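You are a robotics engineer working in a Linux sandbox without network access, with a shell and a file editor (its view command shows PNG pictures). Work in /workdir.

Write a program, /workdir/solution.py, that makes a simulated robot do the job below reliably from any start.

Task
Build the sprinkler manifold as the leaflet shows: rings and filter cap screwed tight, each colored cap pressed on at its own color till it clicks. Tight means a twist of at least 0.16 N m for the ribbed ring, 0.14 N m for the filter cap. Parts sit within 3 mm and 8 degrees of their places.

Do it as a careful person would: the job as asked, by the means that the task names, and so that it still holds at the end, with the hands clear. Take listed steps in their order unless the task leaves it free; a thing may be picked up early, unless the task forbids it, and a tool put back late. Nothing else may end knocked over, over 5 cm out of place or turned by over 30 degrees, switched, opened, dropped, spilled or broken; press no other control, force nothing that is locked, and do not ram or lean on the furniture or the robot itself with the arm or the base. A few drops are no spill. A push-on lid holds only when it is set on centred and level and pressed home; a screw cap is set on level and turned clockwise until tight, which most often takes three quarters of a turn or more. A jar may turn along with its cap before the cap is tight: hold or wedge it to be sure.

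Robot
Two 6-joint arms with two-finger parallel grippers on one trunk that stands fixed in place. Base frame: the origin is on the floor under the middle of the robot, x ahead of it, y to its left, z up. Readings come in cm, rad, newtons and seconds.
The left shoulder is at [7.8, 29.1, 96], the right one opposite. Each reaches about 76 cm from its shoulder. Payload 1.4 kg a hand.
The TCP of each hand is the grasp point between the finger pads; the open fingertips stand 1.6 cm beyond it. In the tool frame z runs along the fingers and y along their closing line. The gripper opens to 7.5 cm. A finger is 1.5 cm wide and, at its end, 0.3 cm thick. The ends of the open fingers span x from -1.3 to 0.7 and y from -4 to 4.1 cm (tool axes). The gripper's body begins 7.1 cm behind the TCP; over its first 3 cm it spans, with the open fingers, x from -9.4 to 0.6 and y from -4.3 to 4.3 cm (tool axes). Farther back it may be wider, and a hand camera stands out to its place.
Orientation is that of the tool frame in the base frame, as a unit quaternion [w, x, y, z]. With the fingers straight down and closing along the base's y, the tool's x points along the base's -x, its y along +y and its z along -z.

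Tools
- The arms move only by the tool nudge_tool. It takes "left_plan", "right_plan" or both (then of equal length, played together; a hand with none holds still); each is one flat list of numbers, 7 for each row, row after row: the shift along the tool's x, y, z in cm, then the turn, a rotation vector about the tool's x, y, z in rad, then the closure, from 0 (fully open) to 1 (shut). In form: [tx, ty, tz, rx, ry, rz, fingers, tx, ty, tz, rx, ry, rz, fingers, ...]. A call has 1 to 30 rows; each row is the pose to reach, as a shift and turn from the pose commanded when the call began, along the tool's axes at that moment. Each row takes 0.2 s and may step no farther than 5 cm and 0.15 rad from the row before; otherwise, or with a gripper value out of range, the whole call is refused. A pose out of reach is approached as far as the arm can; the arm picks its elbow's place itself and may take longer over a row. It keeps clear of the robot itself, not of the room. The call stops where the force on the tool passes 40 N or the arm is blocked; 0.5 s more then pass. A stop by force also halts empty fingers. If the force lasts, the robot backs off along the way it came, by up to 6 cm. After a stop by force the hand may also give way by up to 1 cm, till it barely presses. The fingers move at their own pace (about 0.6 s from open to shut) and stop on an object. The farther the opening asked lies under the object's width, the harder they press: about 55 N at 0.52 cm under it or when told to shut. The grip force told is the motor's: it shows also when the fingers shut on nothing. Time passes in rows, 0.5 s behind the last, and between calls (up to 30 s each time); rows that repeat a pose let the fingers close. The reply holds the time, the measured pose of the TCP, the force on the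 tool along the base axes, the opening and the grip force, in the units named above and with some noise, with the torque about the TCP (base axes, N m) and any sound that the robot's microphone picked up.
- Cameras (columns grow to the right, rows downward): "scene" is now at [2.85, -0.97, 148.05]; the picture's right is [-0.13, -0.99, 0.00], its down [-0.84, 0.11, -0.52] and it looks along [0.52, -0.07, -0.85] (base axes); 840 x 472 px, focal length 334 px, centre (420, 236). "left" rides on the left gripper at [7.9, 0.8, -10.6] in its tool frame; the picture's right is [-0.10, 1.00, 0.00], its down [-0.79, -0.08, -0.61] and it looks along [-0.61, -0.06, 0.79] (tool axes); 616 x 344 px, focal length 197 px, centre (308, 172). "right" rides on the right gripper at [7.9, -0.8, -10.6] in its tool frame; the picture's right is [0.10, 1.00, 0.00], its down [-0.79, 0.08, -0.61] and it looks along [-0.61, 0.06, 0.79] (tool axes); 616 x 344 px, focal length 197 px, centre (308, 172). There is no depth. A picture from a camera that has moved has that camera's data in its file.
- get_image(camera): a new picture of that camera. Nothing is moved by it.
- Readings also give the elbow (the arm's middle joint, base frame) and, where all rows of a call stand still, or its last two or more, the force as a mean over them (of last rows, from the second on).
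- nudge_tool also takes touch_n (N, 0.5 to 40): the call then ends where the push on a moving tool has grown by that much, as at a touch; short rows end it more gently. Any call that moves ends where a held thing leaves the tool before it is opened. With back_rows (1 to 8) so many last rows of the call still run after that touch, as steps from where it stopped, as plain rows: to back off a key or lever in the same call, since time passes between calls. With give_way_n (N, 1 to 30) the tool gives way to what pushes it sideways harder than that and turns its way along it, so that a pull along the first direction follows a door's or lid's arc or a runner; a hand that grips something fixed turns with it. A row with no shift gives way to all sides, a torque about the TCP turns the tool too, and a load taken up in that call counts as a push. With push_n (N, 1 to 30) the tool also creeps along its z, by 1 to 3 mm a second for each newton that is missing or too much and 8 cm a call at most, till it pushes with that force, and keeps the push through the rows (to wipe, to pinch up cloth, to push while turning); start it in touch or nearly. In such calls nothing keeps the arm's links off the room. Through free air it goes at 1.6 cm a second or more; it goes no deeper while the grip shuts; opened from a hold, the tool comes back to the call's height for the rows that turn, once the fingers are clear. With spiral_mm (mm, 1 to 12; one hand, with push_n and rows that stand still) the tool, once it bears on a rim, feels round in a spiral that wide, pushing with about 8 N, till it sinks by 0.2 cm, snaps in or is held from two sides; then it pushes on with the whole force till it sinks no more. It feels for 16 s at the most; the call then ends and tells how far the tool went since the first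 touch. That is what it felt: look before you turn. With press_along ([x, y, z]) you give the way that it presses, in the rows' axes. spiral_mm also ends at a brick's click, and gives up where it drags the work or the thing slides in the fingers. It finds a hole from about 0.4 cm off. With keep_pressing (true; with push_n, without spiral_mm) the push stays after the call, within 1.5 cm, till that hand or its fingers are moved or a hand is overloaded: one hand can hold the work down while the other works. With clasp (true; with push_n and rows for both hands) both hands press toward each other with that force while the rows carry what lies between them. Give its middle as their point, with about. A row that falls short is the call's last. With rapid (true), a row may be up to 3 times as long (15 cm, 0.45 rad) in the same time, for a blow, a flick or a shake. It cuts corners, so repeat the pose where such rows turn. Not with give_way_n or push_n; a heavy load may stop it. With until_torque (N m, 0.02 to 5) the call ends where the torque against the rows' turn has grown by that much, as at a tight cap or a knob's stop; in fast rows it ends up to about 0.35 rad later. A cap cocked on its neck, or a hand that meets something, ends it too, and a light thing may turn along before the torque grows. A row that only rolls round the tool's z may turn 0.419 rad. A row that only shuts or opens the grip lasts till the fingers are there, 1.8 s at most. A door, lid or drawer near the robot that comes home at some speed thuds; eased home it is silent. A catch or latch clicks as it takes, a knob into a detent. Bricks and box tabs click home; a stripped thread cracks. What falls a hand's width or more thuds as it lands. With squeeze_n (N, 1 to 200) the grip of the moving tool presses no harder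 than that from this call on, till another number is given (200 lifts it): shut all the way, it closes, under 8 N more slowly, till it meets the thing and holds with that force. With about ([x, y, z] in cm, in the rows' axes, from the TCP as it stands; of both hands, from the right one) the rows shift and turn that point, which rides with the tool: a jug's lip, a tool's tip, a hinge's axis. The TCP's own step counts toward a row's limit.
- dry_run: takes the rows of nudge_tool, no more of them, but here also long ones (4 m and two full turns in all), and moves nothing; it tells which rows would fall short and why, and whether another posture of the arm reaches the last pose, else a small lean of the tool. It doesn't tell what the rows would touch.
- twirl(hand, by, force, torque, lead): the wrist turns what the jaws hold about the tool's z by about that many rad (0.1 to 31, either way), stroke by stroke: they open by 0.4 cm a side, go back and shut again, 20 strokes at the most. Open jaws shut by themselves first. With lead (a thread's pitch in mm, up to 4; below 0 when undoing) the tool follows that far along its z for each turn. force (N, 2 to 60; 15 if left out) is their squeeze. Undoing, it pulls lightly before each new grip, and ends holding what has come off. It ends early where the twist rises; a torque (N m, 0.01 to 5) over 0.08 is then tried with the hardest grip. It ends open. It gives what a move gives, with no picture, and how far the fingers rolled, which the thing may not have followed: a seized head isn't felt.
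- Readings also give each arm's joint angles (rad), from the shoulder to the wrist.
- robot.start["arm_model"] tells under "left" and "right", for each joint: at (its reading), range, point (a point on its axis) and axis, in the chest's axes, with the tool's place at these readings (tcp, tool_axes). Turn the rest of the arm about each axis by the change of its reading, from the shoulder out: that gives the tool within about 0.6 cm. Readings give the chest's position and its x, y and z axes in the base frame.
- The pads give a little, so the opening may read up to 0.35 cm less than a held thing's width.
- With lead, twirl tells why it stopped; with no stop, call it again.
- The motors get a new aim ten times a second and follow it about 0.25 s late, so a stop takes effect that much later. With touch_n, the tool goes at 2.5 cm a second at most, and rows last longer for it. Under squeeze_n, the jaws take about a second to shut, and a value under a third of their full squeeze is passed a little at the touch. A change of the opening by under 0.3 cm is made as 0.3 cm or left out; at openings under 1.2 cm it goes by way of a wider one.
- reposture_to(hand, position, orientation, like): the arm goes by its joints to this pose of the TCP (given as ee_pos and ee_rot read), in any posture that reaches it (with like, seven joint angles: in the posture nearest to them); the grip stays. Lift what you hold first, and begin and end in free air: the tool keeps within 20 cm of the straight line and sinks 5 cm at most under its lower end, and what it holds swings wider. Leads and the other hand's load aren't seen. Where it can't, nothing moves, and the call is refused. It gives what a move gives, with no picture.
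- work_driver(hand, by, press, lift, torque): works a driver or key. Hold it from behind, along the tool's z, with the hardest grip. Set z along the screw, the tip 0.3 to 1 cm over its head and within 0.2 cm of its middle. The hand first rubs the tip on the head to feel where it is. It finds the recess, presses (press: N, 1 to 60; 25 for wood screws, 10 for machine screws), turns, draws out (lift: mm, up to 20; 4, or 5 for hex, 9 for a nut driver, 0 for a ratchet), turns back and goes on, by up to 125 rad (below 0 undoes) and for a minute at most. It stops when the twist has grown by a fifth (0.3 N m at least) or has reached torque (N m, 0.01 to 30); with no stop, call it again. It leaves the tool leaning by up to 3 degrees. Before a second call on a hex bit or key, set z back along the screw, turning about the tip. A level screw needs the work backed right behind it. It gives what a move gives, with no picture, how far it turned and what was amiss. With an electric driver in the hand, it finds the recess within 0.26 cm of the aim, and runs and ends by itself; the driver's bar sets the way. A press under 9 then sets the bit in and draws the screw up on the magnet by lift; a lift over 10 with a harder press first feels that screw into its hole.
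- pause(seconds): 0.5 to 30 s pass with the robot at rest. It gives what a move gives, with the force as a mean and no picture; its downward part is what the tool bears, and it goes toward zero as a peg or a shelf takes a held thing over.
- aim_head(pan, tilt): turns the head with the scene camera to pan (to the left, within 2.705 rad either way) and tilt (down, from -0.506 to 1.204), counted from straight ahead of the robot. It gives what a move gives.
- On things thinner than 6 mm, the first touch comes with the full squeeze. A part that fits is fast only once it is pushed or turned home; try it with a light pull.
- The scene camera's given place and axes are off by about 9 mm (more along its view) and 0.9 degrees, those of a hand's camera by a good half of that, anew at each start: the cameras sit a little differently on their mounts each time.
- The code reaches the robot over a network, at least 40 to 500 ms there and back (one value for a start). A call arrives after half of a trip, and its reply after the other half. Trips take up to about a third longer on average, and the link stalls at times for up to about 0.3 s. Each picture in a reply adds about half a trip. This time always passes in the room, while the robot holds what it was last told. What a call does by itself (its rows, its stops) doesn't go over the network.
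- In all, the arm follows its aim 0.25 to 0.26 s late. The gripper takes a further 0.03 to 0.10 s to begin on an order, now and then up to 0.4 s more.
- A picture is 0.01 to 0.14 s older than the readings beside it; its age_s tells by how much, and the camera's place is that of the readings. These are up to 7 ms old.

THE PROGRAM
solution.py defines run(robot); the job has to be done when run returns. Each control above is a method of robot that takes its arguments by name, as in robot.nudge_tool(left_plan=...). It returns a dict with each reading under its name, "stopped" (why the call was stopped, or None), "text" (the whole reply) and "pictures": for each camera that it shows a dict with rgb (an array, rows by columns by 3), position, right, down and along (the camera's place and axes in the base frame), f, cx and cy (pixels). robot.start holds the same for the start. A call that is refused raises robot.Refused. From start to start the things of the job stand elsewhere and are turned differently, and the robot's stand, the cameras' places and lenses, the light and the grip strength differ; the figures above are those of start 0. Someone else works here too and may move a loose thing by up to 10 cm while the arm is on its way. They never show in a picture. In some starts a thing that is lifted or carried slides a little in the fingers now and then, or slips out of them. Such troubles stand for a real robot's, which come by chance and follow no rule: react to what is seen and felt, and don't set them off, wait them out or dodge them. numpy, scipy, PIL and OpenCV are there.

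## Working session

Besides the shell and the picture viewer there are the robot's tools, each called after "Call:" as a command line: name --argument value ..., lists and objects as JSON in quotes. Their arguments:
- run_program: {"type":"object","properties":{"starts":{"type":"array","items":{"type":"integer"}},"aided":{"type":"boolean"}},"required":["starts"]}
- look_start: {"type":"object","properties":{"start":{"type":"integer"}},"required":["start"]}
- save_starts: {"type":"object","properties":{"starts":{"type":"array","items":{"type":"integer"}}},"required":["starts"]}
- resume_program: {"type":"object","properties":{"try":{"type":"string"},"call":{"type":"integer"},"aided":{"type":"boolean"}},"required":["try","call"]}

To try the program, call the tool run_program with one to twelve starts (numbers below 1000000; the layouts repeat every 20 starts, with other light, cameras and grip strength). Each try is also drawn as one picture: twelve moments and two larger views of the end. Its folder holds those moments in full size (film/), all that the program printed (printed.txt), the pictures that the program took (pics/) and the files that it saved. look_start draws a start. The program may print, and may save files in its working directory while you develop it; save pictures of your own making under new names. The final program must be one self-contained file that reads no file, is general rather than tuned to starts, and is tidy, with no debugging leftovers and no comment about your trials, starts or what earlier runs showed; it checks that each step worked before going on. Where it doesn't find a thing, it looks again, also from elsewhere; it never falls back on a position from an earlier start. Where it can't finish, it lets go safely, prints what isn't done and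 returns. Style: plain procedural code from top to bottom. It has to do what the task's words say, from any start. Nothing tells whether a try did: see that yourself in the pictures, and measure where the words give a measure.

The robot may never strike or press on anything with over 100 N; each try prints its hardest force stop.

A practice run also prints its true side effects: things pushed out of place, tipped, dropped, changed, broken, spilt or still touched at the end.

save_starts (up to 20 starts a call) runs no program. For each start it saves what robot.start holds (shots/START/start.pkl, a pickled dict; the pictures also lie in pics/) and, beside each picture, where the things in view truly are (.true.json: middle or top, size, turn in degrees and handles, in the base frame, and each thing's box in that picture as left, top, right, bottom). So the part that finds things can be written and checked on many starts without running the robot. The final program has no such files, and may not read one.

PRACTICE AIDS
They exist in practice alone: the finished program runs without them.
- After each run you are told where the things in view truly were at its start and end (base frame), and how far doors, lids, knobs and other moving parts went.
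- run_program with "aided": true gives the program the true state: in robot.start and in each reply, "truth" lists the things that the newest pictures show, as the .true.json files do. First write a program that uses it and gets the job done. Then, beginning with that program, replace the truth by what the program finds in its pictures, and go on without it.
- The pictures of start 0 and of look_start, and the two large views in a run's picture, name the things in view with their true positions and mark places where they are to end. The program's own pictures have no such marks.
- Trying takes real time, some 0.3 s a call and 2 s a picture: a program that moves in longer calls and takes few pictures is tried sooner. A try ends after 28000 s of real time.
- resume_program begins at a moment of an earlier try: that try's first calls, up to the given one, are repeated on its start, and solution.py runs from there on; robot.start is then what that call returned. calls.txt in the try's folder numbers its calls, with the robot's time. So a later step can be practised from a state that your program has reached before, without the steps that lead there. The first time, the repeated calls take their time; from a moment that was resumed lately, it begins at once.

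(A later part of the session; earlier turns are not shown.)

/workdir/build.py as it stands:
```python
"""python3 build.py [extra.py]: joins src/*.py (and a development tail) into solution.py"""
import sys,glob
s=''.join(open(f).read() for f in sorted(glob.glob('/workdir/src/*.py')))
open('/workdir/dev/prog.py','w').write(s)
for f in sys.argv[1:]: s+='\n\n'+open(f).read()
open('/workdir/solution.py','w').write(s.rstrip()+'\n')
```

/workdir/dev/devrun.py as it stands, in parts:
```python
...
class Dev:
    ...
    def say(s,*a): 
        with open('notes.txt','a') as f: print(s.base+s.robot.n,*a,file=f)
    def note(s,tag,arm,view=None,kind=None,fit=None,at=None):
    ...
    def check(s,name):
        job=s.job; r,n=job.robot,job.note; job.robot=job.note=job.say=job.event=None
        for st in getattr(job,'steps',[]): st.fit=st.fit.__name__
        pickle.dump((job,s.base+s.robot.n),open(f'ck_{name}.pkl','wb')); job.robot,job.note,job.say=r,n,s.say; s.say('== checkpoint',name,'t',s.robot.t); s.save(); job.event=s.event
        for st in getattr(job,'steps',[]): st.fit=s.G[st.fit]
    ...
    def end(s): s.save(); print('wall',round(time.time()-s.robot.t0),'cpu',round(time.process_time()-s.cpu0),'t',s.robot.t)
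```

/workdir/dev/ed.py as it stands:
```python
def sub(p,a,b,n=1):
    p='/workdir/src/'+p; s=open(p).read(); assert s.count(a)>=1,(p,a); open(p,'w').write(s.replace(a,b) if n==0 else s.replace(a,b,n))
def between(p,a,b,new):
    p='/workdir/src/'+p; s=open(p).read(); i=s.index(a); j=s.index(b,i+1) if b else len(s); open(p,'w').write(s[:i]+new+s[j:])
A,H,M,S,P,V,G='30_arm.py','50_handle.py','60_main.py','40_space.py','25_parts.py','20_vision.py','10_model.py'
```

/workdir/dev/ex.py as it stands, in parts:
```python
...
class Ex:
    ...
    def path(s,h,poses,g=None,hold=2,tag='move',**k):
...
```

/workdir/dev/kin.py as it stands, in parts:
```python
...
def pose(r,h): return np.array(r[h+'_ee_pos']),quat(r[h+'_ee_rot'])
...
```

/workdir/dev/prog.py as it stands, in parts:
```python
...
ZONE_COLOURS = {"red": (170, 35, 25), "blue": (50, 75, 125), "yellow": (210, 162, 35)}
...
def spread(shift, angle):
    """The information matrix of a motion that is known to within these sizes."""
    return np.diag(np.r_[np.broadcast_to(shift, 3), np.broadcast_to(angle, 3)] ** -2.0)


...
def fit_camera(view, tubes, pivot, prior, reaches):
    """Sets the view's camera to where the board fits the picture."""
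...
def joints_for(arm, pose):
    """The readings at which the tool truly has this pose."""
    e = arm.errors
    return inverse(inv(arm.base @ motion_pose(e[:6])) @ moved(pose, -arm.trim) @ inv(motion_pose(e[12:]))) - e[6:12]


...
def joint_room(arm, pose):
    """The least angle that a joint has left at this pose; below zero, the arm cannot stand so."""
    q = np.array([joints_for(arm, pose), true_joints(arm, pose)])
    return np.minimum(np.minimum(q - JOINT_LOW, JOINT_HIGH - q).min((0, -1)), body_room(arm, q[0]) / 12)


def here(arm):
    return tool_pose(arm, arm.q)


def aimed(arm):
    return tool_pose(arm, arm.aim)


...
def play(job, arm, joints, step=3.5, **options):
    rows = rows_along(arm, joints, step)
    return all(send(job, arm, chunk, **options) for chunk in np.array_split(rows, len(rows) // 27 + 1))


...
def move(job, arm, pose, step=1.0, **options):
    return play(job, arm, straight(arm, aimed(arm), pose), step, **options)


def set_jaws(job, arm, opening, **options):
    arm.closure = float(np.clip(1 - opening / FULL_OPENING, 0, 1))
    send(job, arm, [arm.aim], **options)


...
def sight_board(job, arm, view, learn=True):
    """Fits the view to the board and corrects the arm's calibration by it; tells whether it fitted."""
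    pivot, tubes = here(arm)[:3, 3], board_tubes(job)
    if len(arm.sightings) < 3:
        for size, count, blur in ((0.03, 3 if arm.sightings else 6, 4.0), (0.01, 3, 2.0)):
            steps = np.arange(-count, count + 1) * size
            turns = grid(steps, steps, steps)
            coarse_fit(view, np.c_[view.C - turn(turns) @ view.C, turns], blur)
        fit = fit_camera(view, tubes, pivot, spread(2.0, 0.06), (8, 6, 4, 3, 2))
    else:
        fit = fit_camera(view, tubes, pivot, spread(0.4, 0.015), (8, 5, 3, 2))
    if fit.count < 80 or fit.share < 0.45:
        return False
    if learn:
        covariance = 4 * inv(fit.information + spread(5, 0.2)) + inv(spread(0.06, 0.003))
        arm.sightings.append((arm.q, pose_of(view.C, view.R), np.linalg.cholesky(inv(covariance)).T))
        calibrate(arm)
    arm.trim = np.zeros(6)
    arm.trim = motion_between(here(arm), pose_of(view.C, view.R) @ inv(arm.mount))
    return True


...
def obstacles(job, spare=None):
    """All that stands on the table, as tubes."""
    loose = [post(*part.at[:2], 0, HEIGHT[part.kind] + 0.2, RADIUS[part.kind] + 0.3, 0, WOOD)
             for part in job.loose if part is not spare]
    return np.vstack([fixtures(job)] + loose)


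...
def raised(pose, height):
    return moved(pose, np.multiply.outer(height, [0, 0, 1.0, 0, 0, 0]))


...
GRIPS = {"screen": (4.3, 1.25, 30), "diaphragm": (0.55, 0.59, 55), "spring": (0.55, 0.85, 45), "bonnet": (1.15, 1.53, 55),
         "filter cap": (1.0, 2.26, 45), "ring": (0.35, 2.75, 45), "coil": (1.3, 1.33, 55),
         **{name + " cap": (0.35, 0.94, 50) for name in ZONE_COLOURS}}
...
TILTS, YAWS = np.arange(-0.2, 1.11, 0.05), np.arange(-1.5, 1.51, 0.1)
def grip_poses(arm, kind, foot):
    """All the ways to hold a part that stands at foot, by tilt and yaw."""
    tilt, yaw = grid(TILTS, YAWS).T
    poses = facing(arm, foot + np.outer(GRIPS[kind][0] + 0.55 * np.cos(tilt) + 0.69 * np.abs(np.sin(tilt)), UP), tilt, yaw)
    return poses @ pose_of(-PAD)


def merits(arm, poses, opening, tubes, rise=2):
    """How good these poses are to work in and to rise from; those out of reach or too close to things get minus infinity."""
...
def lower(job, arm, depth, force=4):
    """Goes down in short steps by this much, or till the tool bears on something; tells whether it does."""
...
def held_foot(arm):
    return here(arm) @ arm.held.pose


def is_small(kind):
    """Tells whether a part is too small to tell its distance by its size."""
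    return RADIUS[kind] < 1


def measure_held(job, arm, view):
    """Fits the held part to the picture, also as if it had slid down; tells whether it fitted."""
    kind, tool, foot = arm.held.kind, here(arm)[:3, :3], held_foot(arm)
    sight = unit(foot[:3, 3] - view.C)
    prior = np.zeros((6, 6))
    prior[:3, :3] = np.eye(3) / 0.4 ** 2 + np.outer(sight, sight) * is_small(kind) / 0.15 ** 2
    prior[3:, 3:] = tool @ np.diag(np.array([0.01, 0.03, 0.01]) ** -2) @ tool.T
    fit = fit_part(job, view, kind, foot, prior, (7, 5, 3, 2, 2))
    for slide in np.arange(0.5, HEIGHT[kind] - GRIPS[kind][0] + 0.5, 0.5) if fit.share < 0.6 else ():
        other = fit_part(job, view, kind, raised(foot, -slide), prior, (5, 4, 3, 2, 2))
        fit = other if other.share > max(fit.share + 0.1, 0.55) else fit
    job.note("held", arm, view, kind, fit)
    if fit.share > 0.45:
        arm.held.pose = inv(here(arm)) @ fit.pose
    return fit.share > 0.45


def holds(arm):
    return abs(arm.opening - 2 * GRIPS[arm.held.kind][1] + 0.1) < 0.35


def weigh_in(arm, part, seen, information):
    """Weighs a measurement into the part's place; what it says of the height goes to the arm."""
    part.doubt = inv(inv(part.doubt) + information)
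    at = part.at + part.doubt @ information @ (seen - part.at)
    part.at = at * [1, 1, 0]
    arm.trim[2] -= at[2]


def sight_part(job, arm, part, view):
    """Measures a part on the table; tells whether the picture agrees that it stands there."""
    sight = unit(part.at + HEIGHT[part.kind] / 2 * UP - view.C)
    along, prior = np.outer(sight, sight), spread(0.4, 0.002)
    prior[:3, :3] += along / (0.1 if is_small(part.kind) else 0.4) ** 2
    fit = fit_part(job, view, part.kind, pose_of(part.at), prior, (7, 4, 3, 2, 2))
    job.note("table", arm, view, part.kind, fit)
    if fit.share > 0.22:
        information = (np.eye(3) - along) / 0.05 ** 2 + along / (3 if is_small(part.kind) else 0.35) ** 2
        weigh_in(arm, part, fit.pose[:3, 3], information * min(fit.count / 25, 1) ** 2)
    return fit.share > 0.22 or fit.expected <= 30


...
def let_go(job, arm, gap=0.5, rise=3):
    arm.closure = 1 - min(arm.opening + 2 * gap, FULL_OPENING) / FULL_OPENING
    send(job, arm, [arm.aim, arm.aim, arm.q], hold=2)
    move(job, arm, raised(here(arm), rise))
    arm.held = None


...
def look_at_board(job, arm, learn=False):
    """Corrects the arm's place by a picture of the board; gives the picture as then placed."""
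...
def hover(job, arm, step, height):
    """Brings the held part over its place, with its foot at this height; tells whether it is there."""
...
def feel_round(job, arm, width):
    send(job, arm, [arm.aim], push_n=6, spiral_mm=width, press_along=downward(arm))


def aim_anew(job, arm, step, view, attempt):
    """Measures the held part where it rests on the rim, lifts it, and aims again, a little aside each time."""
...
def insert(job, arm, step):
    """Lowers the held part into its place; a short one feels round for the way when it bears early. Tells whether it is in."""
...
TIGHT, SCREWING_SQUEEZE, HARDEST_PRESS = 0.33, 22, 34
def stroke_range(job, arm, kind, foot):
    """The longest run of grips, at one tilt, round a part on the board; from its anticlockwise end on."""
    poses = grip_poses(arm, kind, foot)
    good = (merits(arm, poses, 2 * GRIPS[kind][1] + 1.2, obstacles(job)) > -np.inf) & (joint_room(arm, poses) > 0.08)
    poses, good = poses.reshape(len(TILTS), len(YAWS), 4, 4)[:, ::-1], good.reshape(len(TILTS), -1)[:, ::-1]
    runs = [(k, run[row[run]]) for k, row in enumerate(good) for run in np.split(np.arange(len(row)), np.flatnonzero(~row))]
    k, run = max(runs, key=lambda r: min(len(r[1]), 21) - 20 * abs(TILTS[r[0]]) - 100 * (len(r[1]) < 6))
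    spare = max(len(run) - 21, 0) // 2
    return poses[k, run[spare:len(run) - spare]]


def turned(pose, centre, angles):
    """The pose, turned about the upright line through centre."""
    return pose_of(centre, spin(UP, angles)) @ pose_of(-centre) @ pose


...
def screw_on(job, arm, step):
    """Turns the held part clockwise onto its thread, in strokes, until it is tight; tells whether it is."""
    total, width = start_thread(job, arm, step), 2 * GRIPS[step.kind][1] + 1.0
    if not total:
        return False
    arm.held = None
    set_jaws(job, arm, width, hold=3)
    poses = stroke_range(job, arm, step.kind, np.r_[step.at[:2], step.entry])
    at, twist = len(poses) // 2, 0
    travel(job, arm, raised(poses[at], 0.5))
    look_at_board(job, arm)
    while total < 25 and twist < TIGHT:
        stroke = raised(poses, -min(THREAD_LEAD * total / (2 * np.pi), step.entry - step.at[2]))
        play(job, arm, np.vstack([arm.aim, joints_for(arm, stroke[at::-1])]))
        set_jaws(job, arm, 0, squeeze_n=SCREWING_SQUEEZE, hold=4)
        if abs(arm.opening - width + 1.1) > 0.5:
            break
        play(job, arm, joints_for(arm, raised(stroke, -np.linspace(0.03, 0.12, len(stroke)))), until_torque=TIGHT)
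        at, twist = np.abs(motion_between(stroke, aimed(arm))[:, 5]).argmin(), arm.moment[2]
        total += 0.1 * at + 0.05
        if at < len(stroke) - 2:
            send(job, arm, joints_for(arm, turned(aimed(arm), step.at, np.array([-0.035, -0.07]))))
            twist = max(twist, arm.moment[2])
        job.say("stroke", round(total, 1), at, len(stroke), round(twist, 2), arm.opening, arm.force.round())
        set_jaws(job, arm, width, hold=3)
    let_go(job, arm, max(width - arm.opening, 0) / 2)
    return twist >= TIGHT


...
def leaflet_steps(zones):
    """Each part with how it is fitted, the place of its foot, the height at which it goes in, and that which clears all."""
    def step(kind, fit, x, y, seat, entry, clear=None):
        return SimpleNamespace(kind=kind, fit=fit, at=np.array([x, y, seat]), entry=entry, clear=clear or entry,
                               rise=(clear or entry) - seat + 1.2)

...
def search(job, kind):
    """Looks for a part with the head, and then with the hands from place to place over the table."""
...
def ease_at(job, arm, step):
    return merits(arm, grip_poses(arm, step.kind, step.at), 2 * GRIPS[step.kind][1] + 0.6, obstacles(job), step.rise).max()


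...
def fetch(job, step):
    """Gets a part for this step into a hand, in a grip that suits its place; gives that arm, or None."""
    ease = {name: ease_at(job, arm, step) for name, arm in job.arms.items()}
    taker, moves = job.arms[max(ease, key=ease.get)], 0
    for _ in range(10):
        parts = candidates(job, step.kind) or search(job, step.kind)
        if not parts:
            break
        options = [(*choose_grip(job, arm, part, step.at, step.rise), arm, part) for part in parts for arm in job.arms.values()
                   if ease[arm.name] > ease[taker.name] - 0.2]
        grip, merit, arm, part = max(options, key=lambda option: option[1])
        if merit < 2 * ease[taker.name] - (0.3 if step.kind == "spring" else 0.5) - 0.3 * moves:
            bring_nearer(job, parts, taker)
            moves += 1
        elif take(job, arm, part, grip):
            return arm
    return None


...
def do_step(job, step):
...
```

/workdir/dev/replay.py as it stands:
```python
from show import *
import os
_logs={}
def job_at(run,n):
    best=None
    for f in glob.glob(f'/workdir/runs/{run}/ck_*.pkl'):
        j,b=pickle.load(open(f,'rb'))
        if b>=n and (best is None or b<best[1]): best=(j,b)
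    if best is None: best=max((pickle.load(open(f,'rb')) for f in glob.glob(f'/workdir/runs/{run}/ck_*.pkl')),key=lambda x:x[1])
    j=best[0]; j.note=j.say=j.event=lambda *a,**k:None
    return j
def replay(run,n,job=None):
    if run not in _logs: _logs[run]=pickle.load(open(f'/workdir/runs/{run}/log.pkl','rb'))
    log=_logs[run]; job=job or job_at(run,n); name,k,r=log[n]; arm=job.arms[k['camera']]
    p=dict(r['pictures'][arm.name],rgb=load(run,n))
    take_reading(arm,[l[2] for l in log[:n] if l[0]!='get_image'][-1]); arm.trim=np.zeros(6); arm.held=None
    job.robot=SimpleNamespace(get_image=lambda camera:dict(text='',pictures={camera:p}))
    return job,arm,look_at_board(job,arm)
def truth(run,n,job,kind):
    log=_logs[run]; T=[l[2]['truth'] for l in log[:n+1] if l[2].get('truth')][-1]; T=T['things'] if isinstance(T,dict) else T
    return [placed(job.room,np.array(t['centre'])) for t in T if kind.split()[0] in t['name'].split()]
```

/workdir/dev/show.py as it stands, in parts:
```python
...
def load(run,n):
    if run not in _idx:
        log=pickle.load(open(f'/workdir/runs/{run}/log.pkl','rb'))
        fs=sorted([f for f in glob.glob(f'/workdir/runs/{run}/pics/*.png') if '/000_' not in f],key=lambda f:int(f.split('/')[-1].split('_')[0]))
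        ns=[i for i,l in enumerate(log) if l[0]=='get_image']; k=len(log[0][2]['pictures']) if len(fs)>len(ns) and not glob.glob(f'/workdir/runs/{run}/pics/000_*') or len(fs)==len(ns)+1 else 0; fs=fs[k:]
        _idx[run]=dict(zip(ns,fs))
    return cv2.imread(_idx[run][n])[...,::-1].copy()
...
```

```bash
cd /workdir; cat dev/summ.py dev/calls.py dev/tr.py | cut -c1-220; cat runs/031_start2/printed.txt | head -5; ls runs/031_start2
```

```text
import sys,re
for run in sys.argv[1:]:
    print('##',run); o=[]; t0=0
    L=open(f'/workdir/runs/{run}/notes.txt').read().splitlines()
    def flush():
        if o: print('  ',' '.join(o)); o.clear()
    last=None;cnt=0
    for l in L:
        w=l.split()
        if len(w)<2: continue
        if w[1]=='==': (flush() if int(w[3] if w[3].isdigit() else 0) in (0,4,7,10,14,17) else 0); o.append(f'|{w[3]}@{w[0]}')
        elif w[1]=='take': o.append('T'+w[2][:3]+w[3 if w[3] in('left','right') else 4][0].upper()+w[-1])
        elif w[1]=='seen': o.append('.') if not o or not o[-1].startswith('.') else o.__setitem__(-1,o[-1]+'.')
        elif w[1]=='recover': o.append('REC')
        elif w[1]=='renew' and w[2]=='False': o.append('NORENEW')
        elif w[1]=='sought': o.append('SOUGHT')
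        elif w[1]=='down': o.append('down')
        elif w[1]=='plan': o.append('RAKE')
        elif w[1]=='learned': o.append('L'+w[2][0]+w[3])
        elif w[1]=='stroke': o.append('s'+w[2]) if not o[-1].startswith('s') else o.__setitem__(-1,'s'+w[2]+'/'+w[6])
        elif w[1]=='!!' and 'torque grew' not in l:
            k='!short' if 'short' in l else '@' if 'it sank and' in l else '' if 'snap' in l and 'None' in l else '!'+l.split('hand):')[-1][:50]
            if o and o[-1].rstrip('+')==k: o[-1]+='+'*(len(o[-1])<len(k)+5)
            else: o.append(k)
        elif w[1]=='placed': o.append('P'+l.split(']')[3].split('T')[0].split()[-1])
        elif w[1]=='likeness' and float(w[2])<.7: o.append('LIKE'+w[2])
        elif w[1]=='end': o.append(l)
    flush()
import sys; from show import *
run,a,b=sys.argv[1],int(sys.argv[2]),int(sys.argv[3]); h=sys.argv[4] if len(sys.argv)>4 else 'right'
log=pickle.load(open(f'/workdir/runs/{run}/log.pkl','rb')); prev=None
for i,(name,k,r) in enumerate(log):
    if name=='get_image':
        if a<=i<=b: print(i,'image')
        continue
    P=read_pose(r,h)
    if a<=i<=b and prev is not None:
        pl=np.reshape(k.get(h+'_plan',np.zeros(7)),(-1,7)); txt=r['text'].split('head pan')[-1].split('\n',1)[-1] if '\n' in r['text'].split('head pan')[-1] else ''
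        print(i,len(pl),'cmd',(prev[:3,:3]@pl[-1,:3]*10).round(1),'got',((P-prev)[:3,3]*10).round(1),'rot',np.degrees(motion_between(prev,P)[3:]).round(1),'F',r[h+'_ft_force'],'M',r[h+'_moment'],r[h+'_opening'],{x:y for 
    prev=P
import sys,pickle,numpy as np
run,name,a,b=sys.argv[1],sys.argv[2],int(sys.argv[3]),int(sys.argv[4])
log=pickle.load(open(f'/workdir/runs/{run}/log.pkl','rb')); last=None
for i in range(a,b+1):
    T=log[i][2].get('truth'); T=T['things'] if isinstance(T,dict) else T
    s=[(t['centre'],t['foot_top_z'][0],t['tilt']) for t in T or [] if name in t['name'].split()]
    if s!=last: print(i,*s)
    last=s
The manifold is built.
wall 1916 cpu 59 t 2017.0
calls.txt
ck_0.pkl
ck_1.pkl
ck_10.pkl
ck_11.pkl
ck_12.pkl
ck_13.pkl
ck_14.pkl
ck_15.pkl
ck_16.pkl
ck_17.pkl
ck_18.pkl
ck_19.pkl
ck_2.pkl
ck_3.pkl
ck_4.pkl
ck_5.pkl
ck_6.pkl
ck_7.pkl
ck_8.pkl
ck_9.pkl
film
film.png
log.pkl
notes.pkl
notes.txt
pics
printed.txt
solution.py
```

```bash
cd /workdir/dev; cat > /tmp/e1.py <<'EOF'
from ed import *
between(H,'def start_thread','def screw_on','''def is_fast(job, arm):
    """Tells by a light pull whether the held part has caught; if not, it ends lifted."""
    start = here(arm)
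    for up in np.arange(0.2, 1.7, 0.2):
        move(job, arm, raised(start, up))
        risen = here(arm)[2, 3] - start[2, 3]
        job.say("pull", round(up, 1), round(risen, 2), arm.force.round(), arm.opening)
        if risen > 0.7:
            return False
        if arm.force[2] < -10 or up - risen > 0.75:
            break
    move(job, arm, start)
    return True


def land(job, arm, step):
    """Lowers the held part onto its thread, feeling round if it rests too high; tells whether it sits."""
    for width in (3, 4, None):
        lower(job, arm, 2)
        job.note("landed", arm, look_at_board(job, arm), step.kind, at=step.at)
        if held_foot(arm)[2, 3] < step.entry + (0.2 if width == 3 else 0.3):
            return True
        if width:
            feel_round(job, arm, width)
    return False


def start_thread(job, arm, step):
    """Sets the held part on its thread and gives it a first turn; gives that angle, or 0 if it does not catch."""
    for _ in range(3):
        if not (hover(job, arm, step, step.entry + 0.6) and land(job, arm, step)):
            return 0
        first = turned(aimed(arm), held_foot(arm)[:3, 3], np.linspace(0, -0.6, 13))
        count = max(np.argmin(np.r_[merits(arm, first, arm.opening, obstacles(job)) > -np.inf, False]), 2)
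        play(job, arm, joints_for(arm, raised(first, -np.linspace(0, 0.08, 13))[:count]))
        if arm.force[2] < 3:
            lower(job, arm, 0.4, 3)
        job.note("started", arm, at=step.at)
        if is_fast(job, arm):
            return 0.05 * count
    return 0


''')
EOF
python3 /tmp/e1.py; cd ..; cat > exp/one.py <<'EOF'
import sys; sys.path.insert(0,'/workdir/dev')
from devrun import Dev
import os,re
CKS={7:'031_start7/ck_11',18:'031_start18/ck_10'}
N=1
def run(robot):
    dev=Dev(robot,globals()); job=dev.start(CKS[int(re.search(r'start(\d+)',os.getcwd()).group(1))])
    try:
        for k in range(N):
            dev.check(20-len(job.steps))
            if not do_step(job, job.steps[0]): break
            job.steps.pop(0)
        dev.say('end',len(job.steps))
    finally: dev.end()
EOF
sed -i 's/^N=1/N=3/' exp/one.py; python3 build.py exp/one.py; grep checkpoint runs/031_start7/notes.txt | sed -n 11,15p; cat dev/harness.py | head -40
```

```text
543 == checkpoint 10 t 824.1
636 == checkpoint 11 t 1031.0
695 == checkpoint 12 t 1172.2
758 == checkpoint 13 t 1317.8
"""Development only: logs every call of the robot."""
import pickle, time, numpy as np
class Logged:
    def __init__(s, robot):
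        s._r=robot; s.start=robot.start; s.Refused=robot.Refused; s.log=[('start',{},s.slim(robot.start))]; s.t0=time.time(); s.t=robot.start.get('t',0); s.truth=robot.start.get('truth')
    def slim(s,rep):
        o=dict(rep); o.pop('arm_model',None)
        o['pictures']={c:{k:v for k,v in p.items() if k!='rgb'} for c,p in (rep.get('pictures') or {}).items()}
        return o
    def __getattr__(s,name):
        f=getattr(s._r,name)
        def g(**k):
            rep=f(**k); s.log.append((name,k,s.slim(rep))); s.t=rep.get('t',s.t); s.truth=rep.get('truth',s.truth); return rep
        return g
    @property
    def n(s): return len(s.log)-1
    def save(s): pickle.dump(s.log,open('log.pkl','wb'))Traceback (most recent call last):
  File "/tmp/e1.py", line 1, in <module>
    from ed import *
ModuleNotFoundError: No module named 'ed'
```

```bash
cd /workdir/dev; PYTHONPATH=. python3 /tmp/e1.py; cd ..; python3 build.py exp/one.py; grep -c is_fast solution.py
```

```text
2
```

Call:
resume_program --try "031_start7" --call 636 --aided true

```text
start 7: the program ran to its end; ended at 1574 s after 242 calls; force stops 0; side effects: none; picture: runs/034_start7/film.png
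truly, at the start (base frame, cm): valve diaphragm middle [34.6, -25.5, 74.8], turned 84.0 degrees; valve spring middle [65.6, -18.7, 74.8], turned 25.0 degrees; valve bonnet middle [58.3, 21.2, 75.3], turned 111.0 degrees; solenoid coil middle [42.9, -50.6, 75.5], turned 71.0 degrees; valve diaphragm middle [56.7, 12.5, 74.8], turned 100.0 degrees; valve spring middle [41.7, 2.4, 74.8], turned -98.0 degrees; valve bonnet middle [63.2, 5.5, 75.3], turned 152.0 degrees; solenoid coil middle [57.6, -63.0, 75.5], turned -128.0 degrees; valve diaphragm middle [35.4, -1.2, 74.8], turned 98.0 degrees; valve spring middle [48.2, -55.0, 74.8], turned 174.0 degrees; valve bonnet middle [42.4, 10.4, 75.3], turned -64.0 degrees; solenoid coil middle [53.8, -54.5, 75.5], turned -172.0 degrees; filter screen middle [35.6, -12.2, 76.8], turned 89.0 degrees; ribbed ring middle [42.0, -42.4, 74.7], turned -82.0 degrees; red zone cap middle [37.6, -36.1, 74.7], turned -27.0 degrees; ribbed ring middle [55.7, -45.0, 74.7], turned -179.0 degrees
truly, at the end (base frame, cm): valve diaphragm middle [53.9, -23.8, 80.0], turned 82.0 degrees; valve spring middle [54.0, -32.5, 80.4], turned 26.0 degrees; valve bonnet middle [54.1, -23.7, 80.9], turned 30.0 degrees; solenoid coil middle [42.9, -50.6, 75.5], turned 71.0 degrees; valve diaphragm middle [54.1, -32.4, 80.0], turned 23.0 degrees; valve spring middle [53.9, -23.8, 80.4], turned -112.0 degrees; valve bonnet middle [54.0, -32.4, 80.9], turned 84.0 degrees; valve diaphragm middle [54.0, -15.1, 80.0], turned 68.0 degrees; valve bonnet middle [54.0, -15.0, 80.9], turned -93.0 degrees; solenoid coil middle [53.8, -54.5, 75.5], turned -172.0 degrees; filter screen middle [54.1, -6.0, 79.0], turned 81.0 degrees; ribbed ring middle [54.0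, -15.0, 80.2], turned -60.0 degrees; red zone cap middle [37.6, -36.1, 74.7], turned -27.0 degrees; ribbed ring middle [54.0, -23.7, 80.1], turned 175.0 degrees; blue zone cap middle [34.3, -31.8, 74.7], turned 68.0 degrees; ribbed ring middle [54.0, -32.4, 80.2], turned -30.0 degrees
wall 641 cpu 6 t 1573.2
```

```bash
cd /workdir; grep -E "landed|started|stroke|pull|held (filter|ring)|take (filter|ring)|likeness|recover" runs/034_start7/notes.txt | cut -c1-170 | awk '/stroke/{s=s" "$3"/"$6; next} {if(s)print "   ",s; s=""; print} END{print "   ",s}'
```

```text
636 take ring right [-10.36 -23.14   0.  ] 0.35
646 held ring [-10.34 -23.05   1.88] d [ 0.13 -0.03 -0.1 ] [-0.2 -0.4 -0. ] 140 0.98 T [41.9, -42.4] 1.9 0
648 held ring [1.35 3.86 9.31] d [-0.1  -0.04  0.07] [-0.1  0.1  0. ] 132 0.92 T [53.8, -15.5] 9.2 1
659 landed [-0.01 -0.    6.05] F [0. 0. 6.] tilt 0.34 T [54.0, -15.0] 6.0 0
660 started [0.07 0.02 6.04] F [-4. -1.  4.] tilt 0.35
661 pull 0.2 0.09 [ 1.  1. -0.] 5.48
662 pull 0.4 0.13 [ 0.  0. -3.] 5.48
663 pull 0.6 0.16 [-4. -2. -8.] 5.48
664 pull 0.8 0.19 [ 3.  1. -8.] 5.48
665 pull 1.0 0.23 [ -2.  -1. -11.] 5.48
     2.8/0.06 4.9/0.03 7.1/0.08 9.2/0.03 11.4/0.09 13.0/0.49
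697 likeness 0.96
697 take ring right [  3.39 -25.62   0.  ] 0.35
709 held ring [  3.24 -25.7    1.66] d [0.03 0.   0.04] [-0.2 -0.7  0. ] 138 0.99 T [55.6, -45.0] 1.7 0
711 held ring [ 1.81 -4.59  9.39] d [-0.03 -0.    0.01] [-0.  -0.2 -0. ] 134 0.99 T [54.1, -23.9] 9.4 1
726 landed [0.15 0.04 5.98] F [-1. -0.  6.] tilt 0.34 T [54.0, -23.7] 6.0 0
727 started [0.22 0.13 5.93] F [-4. -1.  5.] tilt 0.34
728 pull 0.2 0.13 [-4. -1. -3.] 5.35
729 pull 0.4 0.17 [-7. -1. -7.] 5.35
730 pull 0.6 0.22 [-2.  0. -8.] 5.35
731 pull 0.8 0.25 [ -3.  -0. -11.] 5.35
     2.7/0.06 4.8/-0.01 6.8/0.09 8.8/0.0 10.9/0.13 13.0/0.07 13.5/0.32 13.6/0.3 13.6/0.15 13.8/0.04 13.9/0.12 14.1/0.2 14.1/0.15 14.6/0.46
802 likeness 0.96
802 take ring right [ 13.9  -24.33   0.  ] 0.75
813 held ring [ 14.35 -24.31   1.75] d [ 0.19 -0.04 -0.07] [-0.2 -1.  -0. ] 76 0.88 T [54.0, -23.7] 5.4 0
815 held ring [  1.01 -13.17   9.67] d [-0.23 -0.04  0.2 ] [ 0.2 -1.9  0. ] 65 0.81 T [54.0, -23.7] 5.4 0
829 landed [ 0.05 -0.04  6.13] F [-3.  0.  5.] tilt 0.71 T [54.0, -23.7] 5.4 0
830 started [ 0.08 -0.08  6.09] F [-3.  0.  6.] tilt 0.71
831 pull 0.2 0.13 [ 1.  0. -3.] 5.37
832 pull 0.4 0.18 [ 8.  1. -6.] 5.37
833 pull 0.6 0.2 [ 3.  0. -9.] 5.37
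834 pull 0.8 0.24 [  5.  -0. -15.] 5.35
     2.7/0.04 4.8/0.05 6.8/0.05 8.8/0.08 10.9/0.07 13.0/0.03 15.0/0.04 17.0/0.03 18.8/0.4
878 likeness 0.63
    
```

```bash
cd /workdir/dev; cat > /tmp/sr.py <<'EOF'
import sys,glob,pickle; sys.path.insert(0,'/workdir/dev')
import prog; from prog import *
np.set_printoptions(precision=2,suppress=True,linewidth=200)
def sr(job, arm, kind, foot, thr):
    poses = grip_poses(arm, kind, foot)
    good = (merits(arm, poses, 2 * GRIPS[kind][1] + 1.2, obstacles(job)) > -np.inf) & (joint_room(arm, poses) > thr)
    poses, good = poses.reshape(len(TILTS), len(YAWS), 4, 4)[:, ::-1], good.reshape(len(TILTS), -1)[:, ::-1]
    runs = [(k, run[row[run]]) for k, row in enumerate(good) for run in np.split(np.arange(len(row)), np.flatnonzero(~row))]
    k, run = max(runs, key=lambda r: min(len(r[1]), 21) - 20 * abs(TILTS[r[0]]) - 100 * (len(r[1]) < 6))
    spare = max(len(run) - 21, 0) // 2
    P=poses[k, run[spare:len(run) - spare]]
    return f'{TILTS[k]:.2f}/{len(P)}/e{joints_for(arm,P)[:,2].min():.2f}' if len(P) else 'none'
seen=set()
for f in sorted(glob.glob('/workdir/runs/0[23]*/ck_10.pkl'))[::-1]:
    s=f.split('start')[1].split('/')[0]
    if s in seen: continue
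    try: job,_=pickle.load(open(f,'rb'))
    except Exception as e: continue
    seen.add(s); o=[]
    for st in leaflet_steps(list(ZONE_COLOURS))[10:14]:
        e={n:ease_at(job,a,st) for n,a in job.arms.items()}; arm=job.arms[max(e,key=e.get)]
        o.append(arm.name[0]+' '+' '.join(sr(job,arm,st.kind,np.r_[st.at[:2],st.entry],t) for t in (0.08,0.25)))
    print(s,' | '.join(o))
EOF
python3 /tmp/sr.py
```

```text
7 r 0.50/20/e0.60 0.55/20/e0.73 | r 0.30/22/e0.65 0.35/20/e0.81 | r 0.20/22/e0.75 0.30/22/e0.92 | r 0.15/22/e0.64 0.25/21/e0.89
4 r 0.15/21/e0.76 0.15/20/e0.76 | r 0.05/21/e0.67 0.10/21/e0.85 | r 0.05/21/e0.69 0.10/21/e0.87 | r 0.10/21/e0.66 0.15/21/e0.84
2 l 0.70/21/e0.67 0.70/20/e0.81 | r 0.70/20/e0.59 0.70/19/e0.71 | r 0.50/21/e0.61 0.50/20/e0.70 | r 0.35/22/e0.60 0.35/20/e0.67
19 r 0.50/20/e0.71 0.50/19/e0.73 | r 0.20/22/e0.70 0.25/22/e0.79 | r 0.10/21/e0.80 0.15/21/e0.96 | r 0.05/21/e0.81 0.10/21/e0.96
18 r 0.35/21/e0.57 0.40/21/e0.70 | r 0.15/21/e0.71 0.20/22/e0.82 | r 0.05/21/e0.59 0.10/21/e0.80 | r 0.05/21/e0.66 0.10/21/e0.84
16 r 0.20/21/e0.68 0.25/21/e0.78 | r 0.05/21/e0.55 0.10/21/e0.77 | r 0.05/21/e0.74 0.10/21/e0.90 | r 0.05/21/e0.64 0.10/21/e0.83
15 r -0.00/21/e1.38 -0.00/21/e1.38 | r -0.00/21/e1.53 -0.00/21/e1.53 | r -0.00/21/e1.54 -0.00/21/e1.54 | r -0.00/21/e1.42 -0.00/21/e1.42
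14 l -0.00/21/e0.91 0.05/21/e1.04 | r -0.00/21/e1.08 -0.00/21/e1.08 | r -0.00/21/e1.42 -0.00/21/e1.42 | r -0.00/21/e1.59 -0.00/21/e1.59
8 r 0.10/21/e0.69 0.15/22/e0.87 | r -0.00/21/e0.89 0.05/21/e1.02 | r -0.00/21/e1.10 -0.00/21/e1.10 | r -0.00/21/e1.14 -0.00/21/e1.14
5 r 0.50/21/e0.66 0.50/20/e0.70 | r 0.20/21/e0.72 0.25/22/e0.81 | r 0.10/21/e0.81 0.10/21/e0.81 | r 0.05/21/e0.81 0.10/21/e0.96
13 r 0.50/20/e0.72 0.50/19/e0.79 | r 0.20/22/e0.74 0.25/21/e0.83 | r 0.10/21/e0.83 0.10/21/e0.83 | r 0.05/21/e0.83 0.10/21/e0.97
11 r -0.00/21/e0.67 0.10/21/e0.98 | r -0.00/21/e1.03 -0.00/21/e1.03 | r -0.00/21/e1.13 -0.00/21/e1.13 | r -0.00/21/e1.07 -0.00/21/e1.07
1 r 0.35/22/e0.58 0.40/22/e0.68 | r 0.15/21/e0.73 0.20/22/e0.83 | r 0.05/21/e0.61 0.10/21/e0.81 | r 0.05/21/e0.66 0.10/21/e0.84
3 r 0.10/21/e0.68 0.15/21/e0.86 | r -0.00/21/e0.88 0.05/21/e1.01 | r -0.00/21/e1.10 -0.00/21/e1.10 | r -0.00/21/e1.13 -0.00/21/e1.13
17 r 0.55/19/e0.61 0.60/20/e0.68 | r 0.30/22/e0.65 0.30/20/e0.70 | r 0.15/21/e0.75 0.20/22/e0.86 | r 0.10/21/e0.75 0.15/22/e0.92
```

```bash
cd /workdir/dev; cat > /tmp/e2.py <<'EOF'
from ed import *
between(H,'def is_fast','def screw_on','''def is_fast(job, arm):
    """Tells by a light pull whether the held part has caught; if not, it ends lifted."""
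    start = here(arm)
    for up in np.arange(0.25, 1.6, 0.25):
        move(job, arm, raised(start, up))
        risen = here(arm)[2, 3] - start[2, 3]
        if risen > 0.7:
            job.say("pull free", round(up, 1), round(risen, 2), arm.force.round(), arm.opening)
            return False
        if arm.force[2] < -10 and up > 0.6 or up - risen > 0.7:
            break
    job.say("pull", round(up, 1), round(risen, 2), arm.force.round(), arm.opening)
    move(job, arm, start)
    return True


def sits(job, arm, step, slack):
    """Lowers the held part till it bears; tells whether it then is as deep and as central as on its thread."""
    lower(job, arm, 2)
    view = look_at_board(job, arm)
    job.note("landed", arm, view, step.kind, at=step.at)
    foot = held_foot(arm)[:3, 3]
    return foot[2] < step.entry + slack and np.linalg.norm((foot - step.at)[:2]) < 1.5 * slack


def start_thread(job, arm, step):
    """Sets the held part on its thread and gives it a first turn; gives that angle, or 0 if it does not catch."""
    if not hover(job, arm, step, step.entry + 0.6):
        return 0
    for attempt in range(5):
        seated = sits(job, arm, step, 0.2) and not attempt
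        if not seated:
            feel_round(job, arm, 3 + attempt)
        if seated or sits(job, arm, step, 0.3):
            first = turned(aimed(arm), held_foot(arm)[:3, 3], np.linspace(0, -0.6, 13))
            count = max(np.argmin(np.r_[merits(arm, first, arm.opening, obstacles(job)) > -np.inf, False]), 2)
            play(job, arm, joints_for(arm, raised(first, -np.linspace(0, 0.08, 13))[:count]))
            if arm.force[2] < 3:
                lower(job, arm, 0.4, 3)
            job.note("started", arm, at=step.at)
            if is_fast(job, arm):
                return 0.05 * count
            move(job, arm, raised(first[0], 1))
            lower(job, arm, 2)
        if not holds(arm):
            break
        aim_anew(job, arm, step, look_at_board(job, arm), attempt)
    return 0


''')
sub(H,'(joint_room(arm, poses) > 0.08)','(joint_room(arm, poses) > 0.25)')
sub(H,'''    let_go(job, arm, max(width - arm.opening, 0) / 2)
    return twist''','''    set_jaws(job, arm, width)
    play(job, arm, np.vstack([arm.aim, joints_for(arm, stroke[np.linspace(at, len(stroke) // 2, len(stroke)).astype(int)])]))
    move(job, arm, raised(aimed(arm), 3))
    return twist''')
sub(H,'''        play(job, arm, np.vstack([arm.aim, joints_for(arm, stroke[at::-1])]))
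        set_jaws(job, arm, 0, squeeze_n=SCREWING_SQUEEZE, hold=4)
        if abs(arm.opening - width + 1.1) > 0.5:
            break
''','''        play(job, arm, np.vstack([arm.aim, joints_for(arm, stroke[at::-1])]))
        set_jaws(job, arm, 0, squeeze_n=SCREWING_SQUEEZE, hold=4)
        if abs(arm.opening - width + 1.1) > 0.5:
            at = 0
            break
''')
# weighing
sub(H,'''def measure_held(job, arm, view):''','''def sight_information(kind, sight):
    """What a picture tells of a part's place: much across the line of sight, and little along it."""
    along = np.outer(sight, sight)
    return (np.eye(3) - along) / 0.05 ** 2 + along / (3 if is_small(kind) else 0.35) ** 2


def measure_held(job, arm, view):''')
sub(H,'''    job.note("held", arm, view, kind, fit)
''','''    if not is_small(kind):
        information = sight_information(kind, sight)
        shift = np.linalg.solve(information + np.diag([0.25, 0.25, 0.6]) ** 2 * 0 + np.diag(np.array([0.25, 0.25, 0.6]) ** -2), information @ (fit.pose - foot)[:3, 3])
        fit.pose[:3, 3] = foot[:3, 3] + shift
    job.note("held", arm, view, kind, fit)
''')
sub(H,'information + np.diag([0.25, 0.25, 0.6]) ** 2 * 0 + np.diag(np.array([0.25, 0.25, 0.6]) ** -2), information @ (fit.pose - foot)[:3, 3])\n        fit.pose[:3, 3] = foot[:3, 3] + shift','information + spread((0.25, 0.25, 0.6), 1)[:3, :3], information @ (fit.pose - foot)[:3, 3])\n        fit.pose[:3, 3] = foot[:3, 3] + shift')
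sub(H,'''        information = (np.eye(3) - along) / 0.05 ** 2 + along / (3 if is_small(part.kind) else 0.35) ** 2
        weigh_in(arm, part, fit.pose[:3, 3], information * min(fit.count / 25, 1) ** 2)''','''        weigh_in(arm, part, fit.pose[:3, 3], sight_information(part.kind, sight) * min(fit.count / 25, 1) ** 2)''')
sub(H,'''    along, prior = np.outer(sight, sight), spread(0.4, 0.002)
    prior[:3, :3] += along /''','''    prior = spread(0.4, 0.002)
    prior[:3, :3] += np.outer(sight, sight) /''')
sub(M,'(0.3 if step.kind == "spring" else 0.5)','(0.3 if step.kind in ("spring", "ring", "filter cap") else 0.5)')
sub(A,'''        fit = fit_camera(view, tubes, pivot, spread(0.4, 0.015), (8, 5, 3, 2))
    if fit.count < 80 or fit.share < 0.45:''','''        wider, fit = SimpleNamespace(**vars(view)), fit_camera(view, tubes, pivot, spread(0.4, 0.015), (8, 5, 3, 2))
        if fit.share < 0.5 and fit.expected > 400:
            other = fit_camera(wider, tubes, pivot, spread(1.0, 0.03), (20, 16, 12, 8, 5, 3, 2))
            if other.share > fit.share + 0.08:
                fit, view.C, view.R = other, wider.C, wider.R
    if fit.count < 80 or fit.share < 0.39:''')
EOF
PYTHONPATH=. python3 /tmp/e2.py; cd ..; python3 build.py exp/one.py; cat dev/shares.py | cut -c1-200; python3 dev/shares.py 031_start7 2>&1 | tail -12 | cut -c1-400
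```

```text
from replay import *
import prog
old=prog.fit_camera; last={}
def spy(*a,**k):
    last['f']=old(*a,**k); return last['f']
prog.fit_camera=spy
for run in sys.argv[1:]:
    N=pickle.load(open(f'/workdir/runs/{run}/notes.pkl','rb')); S={'left':[],'right':[]}
    for r in N:
        if r['tag'] in('placed','seen','landed'):
            job=job_at(run,r['n']); job.built=[SimpleNamespace(kind=k,at=p) for k,p in r['built']]
            job,arm,v=replay(run,r['n'],job); f=last['f']; S[arm.name].append((f.share,f.count,np.linalg.norm(arm.trim[:3])))
            if f.share<0.45:
                cam=here(arm)@arm.mount; v.C,v.R=cam[:3,3],cam[:3,:3]; g=old(v,board_tubes(job),here(arm)[:3,3],spread(1.0,0.03),(20,16,12,8,5,3,2))
                print('  ',r['n'],r['tag'],r['kind'],f.count,round(f.share,2),'->',g.count,round(g.share,2),g.motion[:3])
    print(run,*[f"{k} n{len(s)} share {np.percentile(np.array(s)[:,0],[0,10,50])} count {np.min(np.array(s)[:,1]):.0f} trim {np.percentile(np.array(s)[:,2],[50,100])}" for k,s in S.items() if s])
   830 placed ring 61 0.08 -> 61 0.08 [ 0.07 -0.32  0.21]
031_start7 right n32 share [0.08 0.53 0.66] count 61 trim [0.17 1.77]
```

```bash
cd /workdir; awk '$1>=835 && $1<=1125' runs/031_start4/notes.txt | grep -vE "renew|stock" | cut -c1-175 | head -70
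```

```text
835 held coil [-13.43 -14.56   1.87] d [ 0.03  0.03 -0.03] [0.1 0.9 0. ] 114 0.74 T [38.8, -44.0] 1.9 0
837 held coil [-4.84  4.16 10.28] d [-0.34 -0.08  0.26] [-0.6  3.8  0. ] 132 0.8 T [47.7, -25.2] 10.2 1
841 above [-0.05 -0.    9.01] F [ 1. -0. -0.] tilt 0.22
852 seen [-0.06  0.01  4.95] F [ 0. -0.  6.] tilt 0.22 T [48.0, -25.0] 4.8 3
855 placed coil [-4.35  4.35  4.8 ] d [ 0.05  0.04 -0.  ] [0. 0. 0.] 133 0.62 T [48.0, -25.0] 4.8 0
855 likeness 0.8
855 == checkpoint 15 t 1445.7
855 stage coil [-18.5 -32.5   0. ] 2.217707139371316
855 take coil right [ 14.91 -21.07   0.  ] 0.75
857 table coil [ 15.07 -20.98  -0.08] d [ 0.12 -0.13 -0.08] [-0.  0. -0.] 163 0.75 T [67.1, -50.3] 0.0 0
860 table coil [ 14.97 -20.97   0.1 ] d [-0.03  0.    0.1 ] [ 0.  0. -0.] 222 0.88 T [67.1, -50.3] 0.0 0
862 table coil [ 14.86 -20.91   0.05] d [-0.13  0.06  0.05] [ 0. -0. -0.] 213 0.78 T [67.1, -50.3] 0.0 0
865 held coil [ 14.36 -20.87   1.8 ] d [-0.36  0.07  0.11] [0.2 2.2 0. ] 173 0.91 T [67.0, -50.2] 1.6 0
867 held coil [-18.59 -32.39   2.02] d [ 0.02 -0.02 -0.02] [0.2 0.1 0. ] 147 0.77 T [33.9, -61.9] 1.8 2
871 down [-18.34 -32.69   0.21] F [-2.  2.  5.] tilt 0.8
873 take coil right [-18.34 -32.69   0.  ] 0.1
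875 table coil [-17.88 -33.09  -0.42] d [ 0.16 -0.36 -0.42] [0. 0. 0.] 142 0.7 T [34.2, -62.1] 0.0 0
877 table coil [-17.87 -33.06  -0.05] d [ 0.09 -0.04 -0.05] [ 0.  0. -0.] 160 0.66 T [34.2, -62.1] 0.0 0
879 table coil [-17.86 -33.07   0.  ] d [ 0.05 -0.04  0.  ] [0. 0. 0.] 163 0.64 T [34.2, -62.1] 0.0 0
882 held coil [-17.99 -32.94   1.76] d [ 0.03 -0.01 -0.03] [0.9 0.7 0. ] 114 0.69 T [34.1, -62.0] 1.7 0
884 held coil [-4.91 -4.15 10.23] d [-0.28  0.01  0.22] [0.2 3.5 0. ] 108 0.76 T [47.5, -33.5] 10.2 1
891 above [-0.06  0.03  8.97] F [-1.  0. -1.] tilt 0.17
899 seen [ 0.02 -0.02  5.87] F [0. 0. 8.] tilt 0.17 T [48.0, -33.7] 5.8 3
899 held coil [-4.5  -4.39  5.92] d [-0.07  0.02  0.05] [0.1 2.  0. ] 108 0.77 T [48.0, -33.7] 5.8 3
899 anew 2.78 [-0.1  -0.    1.12]
905 above [-0.02  0.01  9.02] F [ 1. -0. -0.] tilt 0.21
912 !! False stopped in row 5 (right hand): the force on the tool changed by as much as was asked; the commanded pose now lies on the row's line, as far along as the tool got 
915 seen [-0.09 -0.01  6.95] F [3. 0. 6.] tilt 0.21 T [47.9, -33.7] 6.8 5
915 held coil [-4.53 -4.4   6.94] d [-0.02  0.   -0.  ] [-0.1  1.1  0. ] 104 0.7 T [47.9, -33.7] 6.8 5
915 anew 1.76 [-0.13 -0.01  2.14]
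923 above [-0.12  0.08  8.9 ] F [-0. -0. -1.] tilt 0.22
930 !! False stopped in row 5 (right hand): the force on the tool changed by as much as was asked; the commanded pose now lies on the row's line, as far along as the tool got 
932 seen [-0.11  0.02  7.12] F [ 2. -0.  6.] tilt 0.23 T [47.9, -33.7] 6.9 5
932 held coil [-4.55 -4.38  7.14] d [-0.02 -0.01  0.02] [-0.1  0.8  0. ] 109 0.74 T [47.9, -33.7] 6.9 5
932 anew 1.56 [-0.15  0.01  2.34]
940 recover 2.55 True
943 held coil [-15.6  -38.57   2.22] d [-0.03  0.01  0.03] [-0.8 -0.5 -0. ] 126 0.79 T [36.8, -68.0] 1.8 6
946 down [-15.66 -38.43   0.35] F [ 3. -4.  6.] tilt 0.23
950 take coil right [-15.48 -38.85   0.  ] 0.15
952 table coil [-15.39 -38.85  -0.22] d [ 0.01 -0.25 -0.22] [ 0.  0. -0.] 149 0.72 T [36.9, -67.9] 0.0 0
954 table coil [-15.34 -38.82   0.05] d [ 0.09 -0.01  0.05] [0. 0. 0.] 159 0.67 T [36.9, -67.9] 0.0 0
957 table coil [-15.34 -38.78   0.06] d [0.03 0.03 0.06] [ 0.  0. -0.] 167 0.68 T [36.9, -67.9] 0.0 0
960 held coil [-15.38 -38.73   1.79] d [-0.01  0.06  0.01] [0.6 0.9 0. ] 114 0.73 T [36.8, -67.8] 1.7 0
962 held coil [-4.91 -4.37 10.29] d [-0.34 -0.    0.25] [0.3 3.7 0.1] 125 0.82 T [47.6, -33.7] 10.2 1
967 above [ 0.   -0.02  9.04] F [-2.  0. -1.] tilt 0.23
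974 !! False stopped in row 5 (right hand): the force on the tool changed by as much as was asked; the commanded pose now lies on the row's line, as far along as the tool got 
977 seen [-0.06  0.01  6.75] F [ 1. -0.  6.] tilt 0.22 T [48.0, -33.7] 6.6 4
977 held coil [-4.5  -4.39  6.74] d [-0.   -0.01 -0.01] [-0.   1.2  0. ] 111 0.73 T [48.0, -33.7] 6.6 4
977 anew 1.96 [-0.1  -0.    1.94]
985 above [-0.04  0.04  8.94] F [-1.  0. -1.] tilt 0.24
992 !! False stopped in row 5 (right hand): the force on the tool changed by as much as was asked; the commanded pose now lies on the row's line, as far along as the tool got 
995 seen [-0.06 -0.02  6.92] F [ 3. -0.  7.] tilt 0.24 T [47.9, -33.7] 6.8 5
995 held coil [-4.43 -4.4   6.83] d [ 0.07  0.01 -0.1 ] [-0.2  1.4  0. ] 107 0.71 T [47.9, -33.7] 6.8 5
995 anew 1.87 [-0.03 -0.01  2.03]
1001 above [-0.07  0.07  8.99] F [-0.  0. -1.] tilt 0.27
1008 !! False stopped in row 5 (right hand): the force on the tool changed by as much as was asked; the commanded pose now lies on the row's line, as far along as the tool got
1011 seen [-0.02 -0.    7.21] F [ 1. -0.  7.] tilt 0.27 T [47.9, -33.7] 7.1 6
1011 held coil [-4.65 -4.38  7.44] d [-0.23  0.02  0.23] [-0.1 -0.4 -0. ] 113 0.76 T [47.9, -33.7] 7.1 6
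1011 anew 1.26 [-0.25  0.01  2.64]
1019 recover 2.52 True
1022 held coil [-15.47  22.94   2.04] d [ 0.05  0.   -0.04] [ 0.2 -0.  -0. ] 124 0.76 T [37.0, -6.2] 1.8 5
1026 down [-15.55  23.01   0.11] F [-1. -1.  5.] tilt 0.26
1030 take coil right [-15.23  23.33   0.  ] 0.1
1032 table coil [-15.18  23.5   -0.35] d [ 0.25  0.09 -0.35] [-0.  0.  0.] 151 0.74 T [37.1, -6.1] 0.0 0
1034 table coil [-15.18  23.5   -0.14] d [ 0.1   0.09 -0.14] [-0.  0. -0.] 160 0.67 T [37.1, -6.1] 0.0 0
1036 table coil [-15.24  23.45  -0.01] d [ 0.01  0.01 -0.01] [-0.  0. -0.] 167 0.66 T [37.1, -6.1] 0.0 0
1039 held coil [-15.24  23.54   1.76] d [ 0.02  0.05 -0.06] [-0.9  1.1  0. ] 110 0.65 T [37.1, -6.0] 1.8 0
1041 held coil [-4.63 -4.58 10.13] d [-0.31  0.    0.26] [0.1 3.4 0. ] 98 0.75 T [47.9, -33.9] 10.0 1
1048 above [-0.05  0.01  9.  ] F [-1. -0. -1.] tilt 0.18
1056 seen [-0.02 -0.02  5.82] F [-0. -0.  8.] tilt 0.18 T [48.0, -33.7] 5.7 3
```

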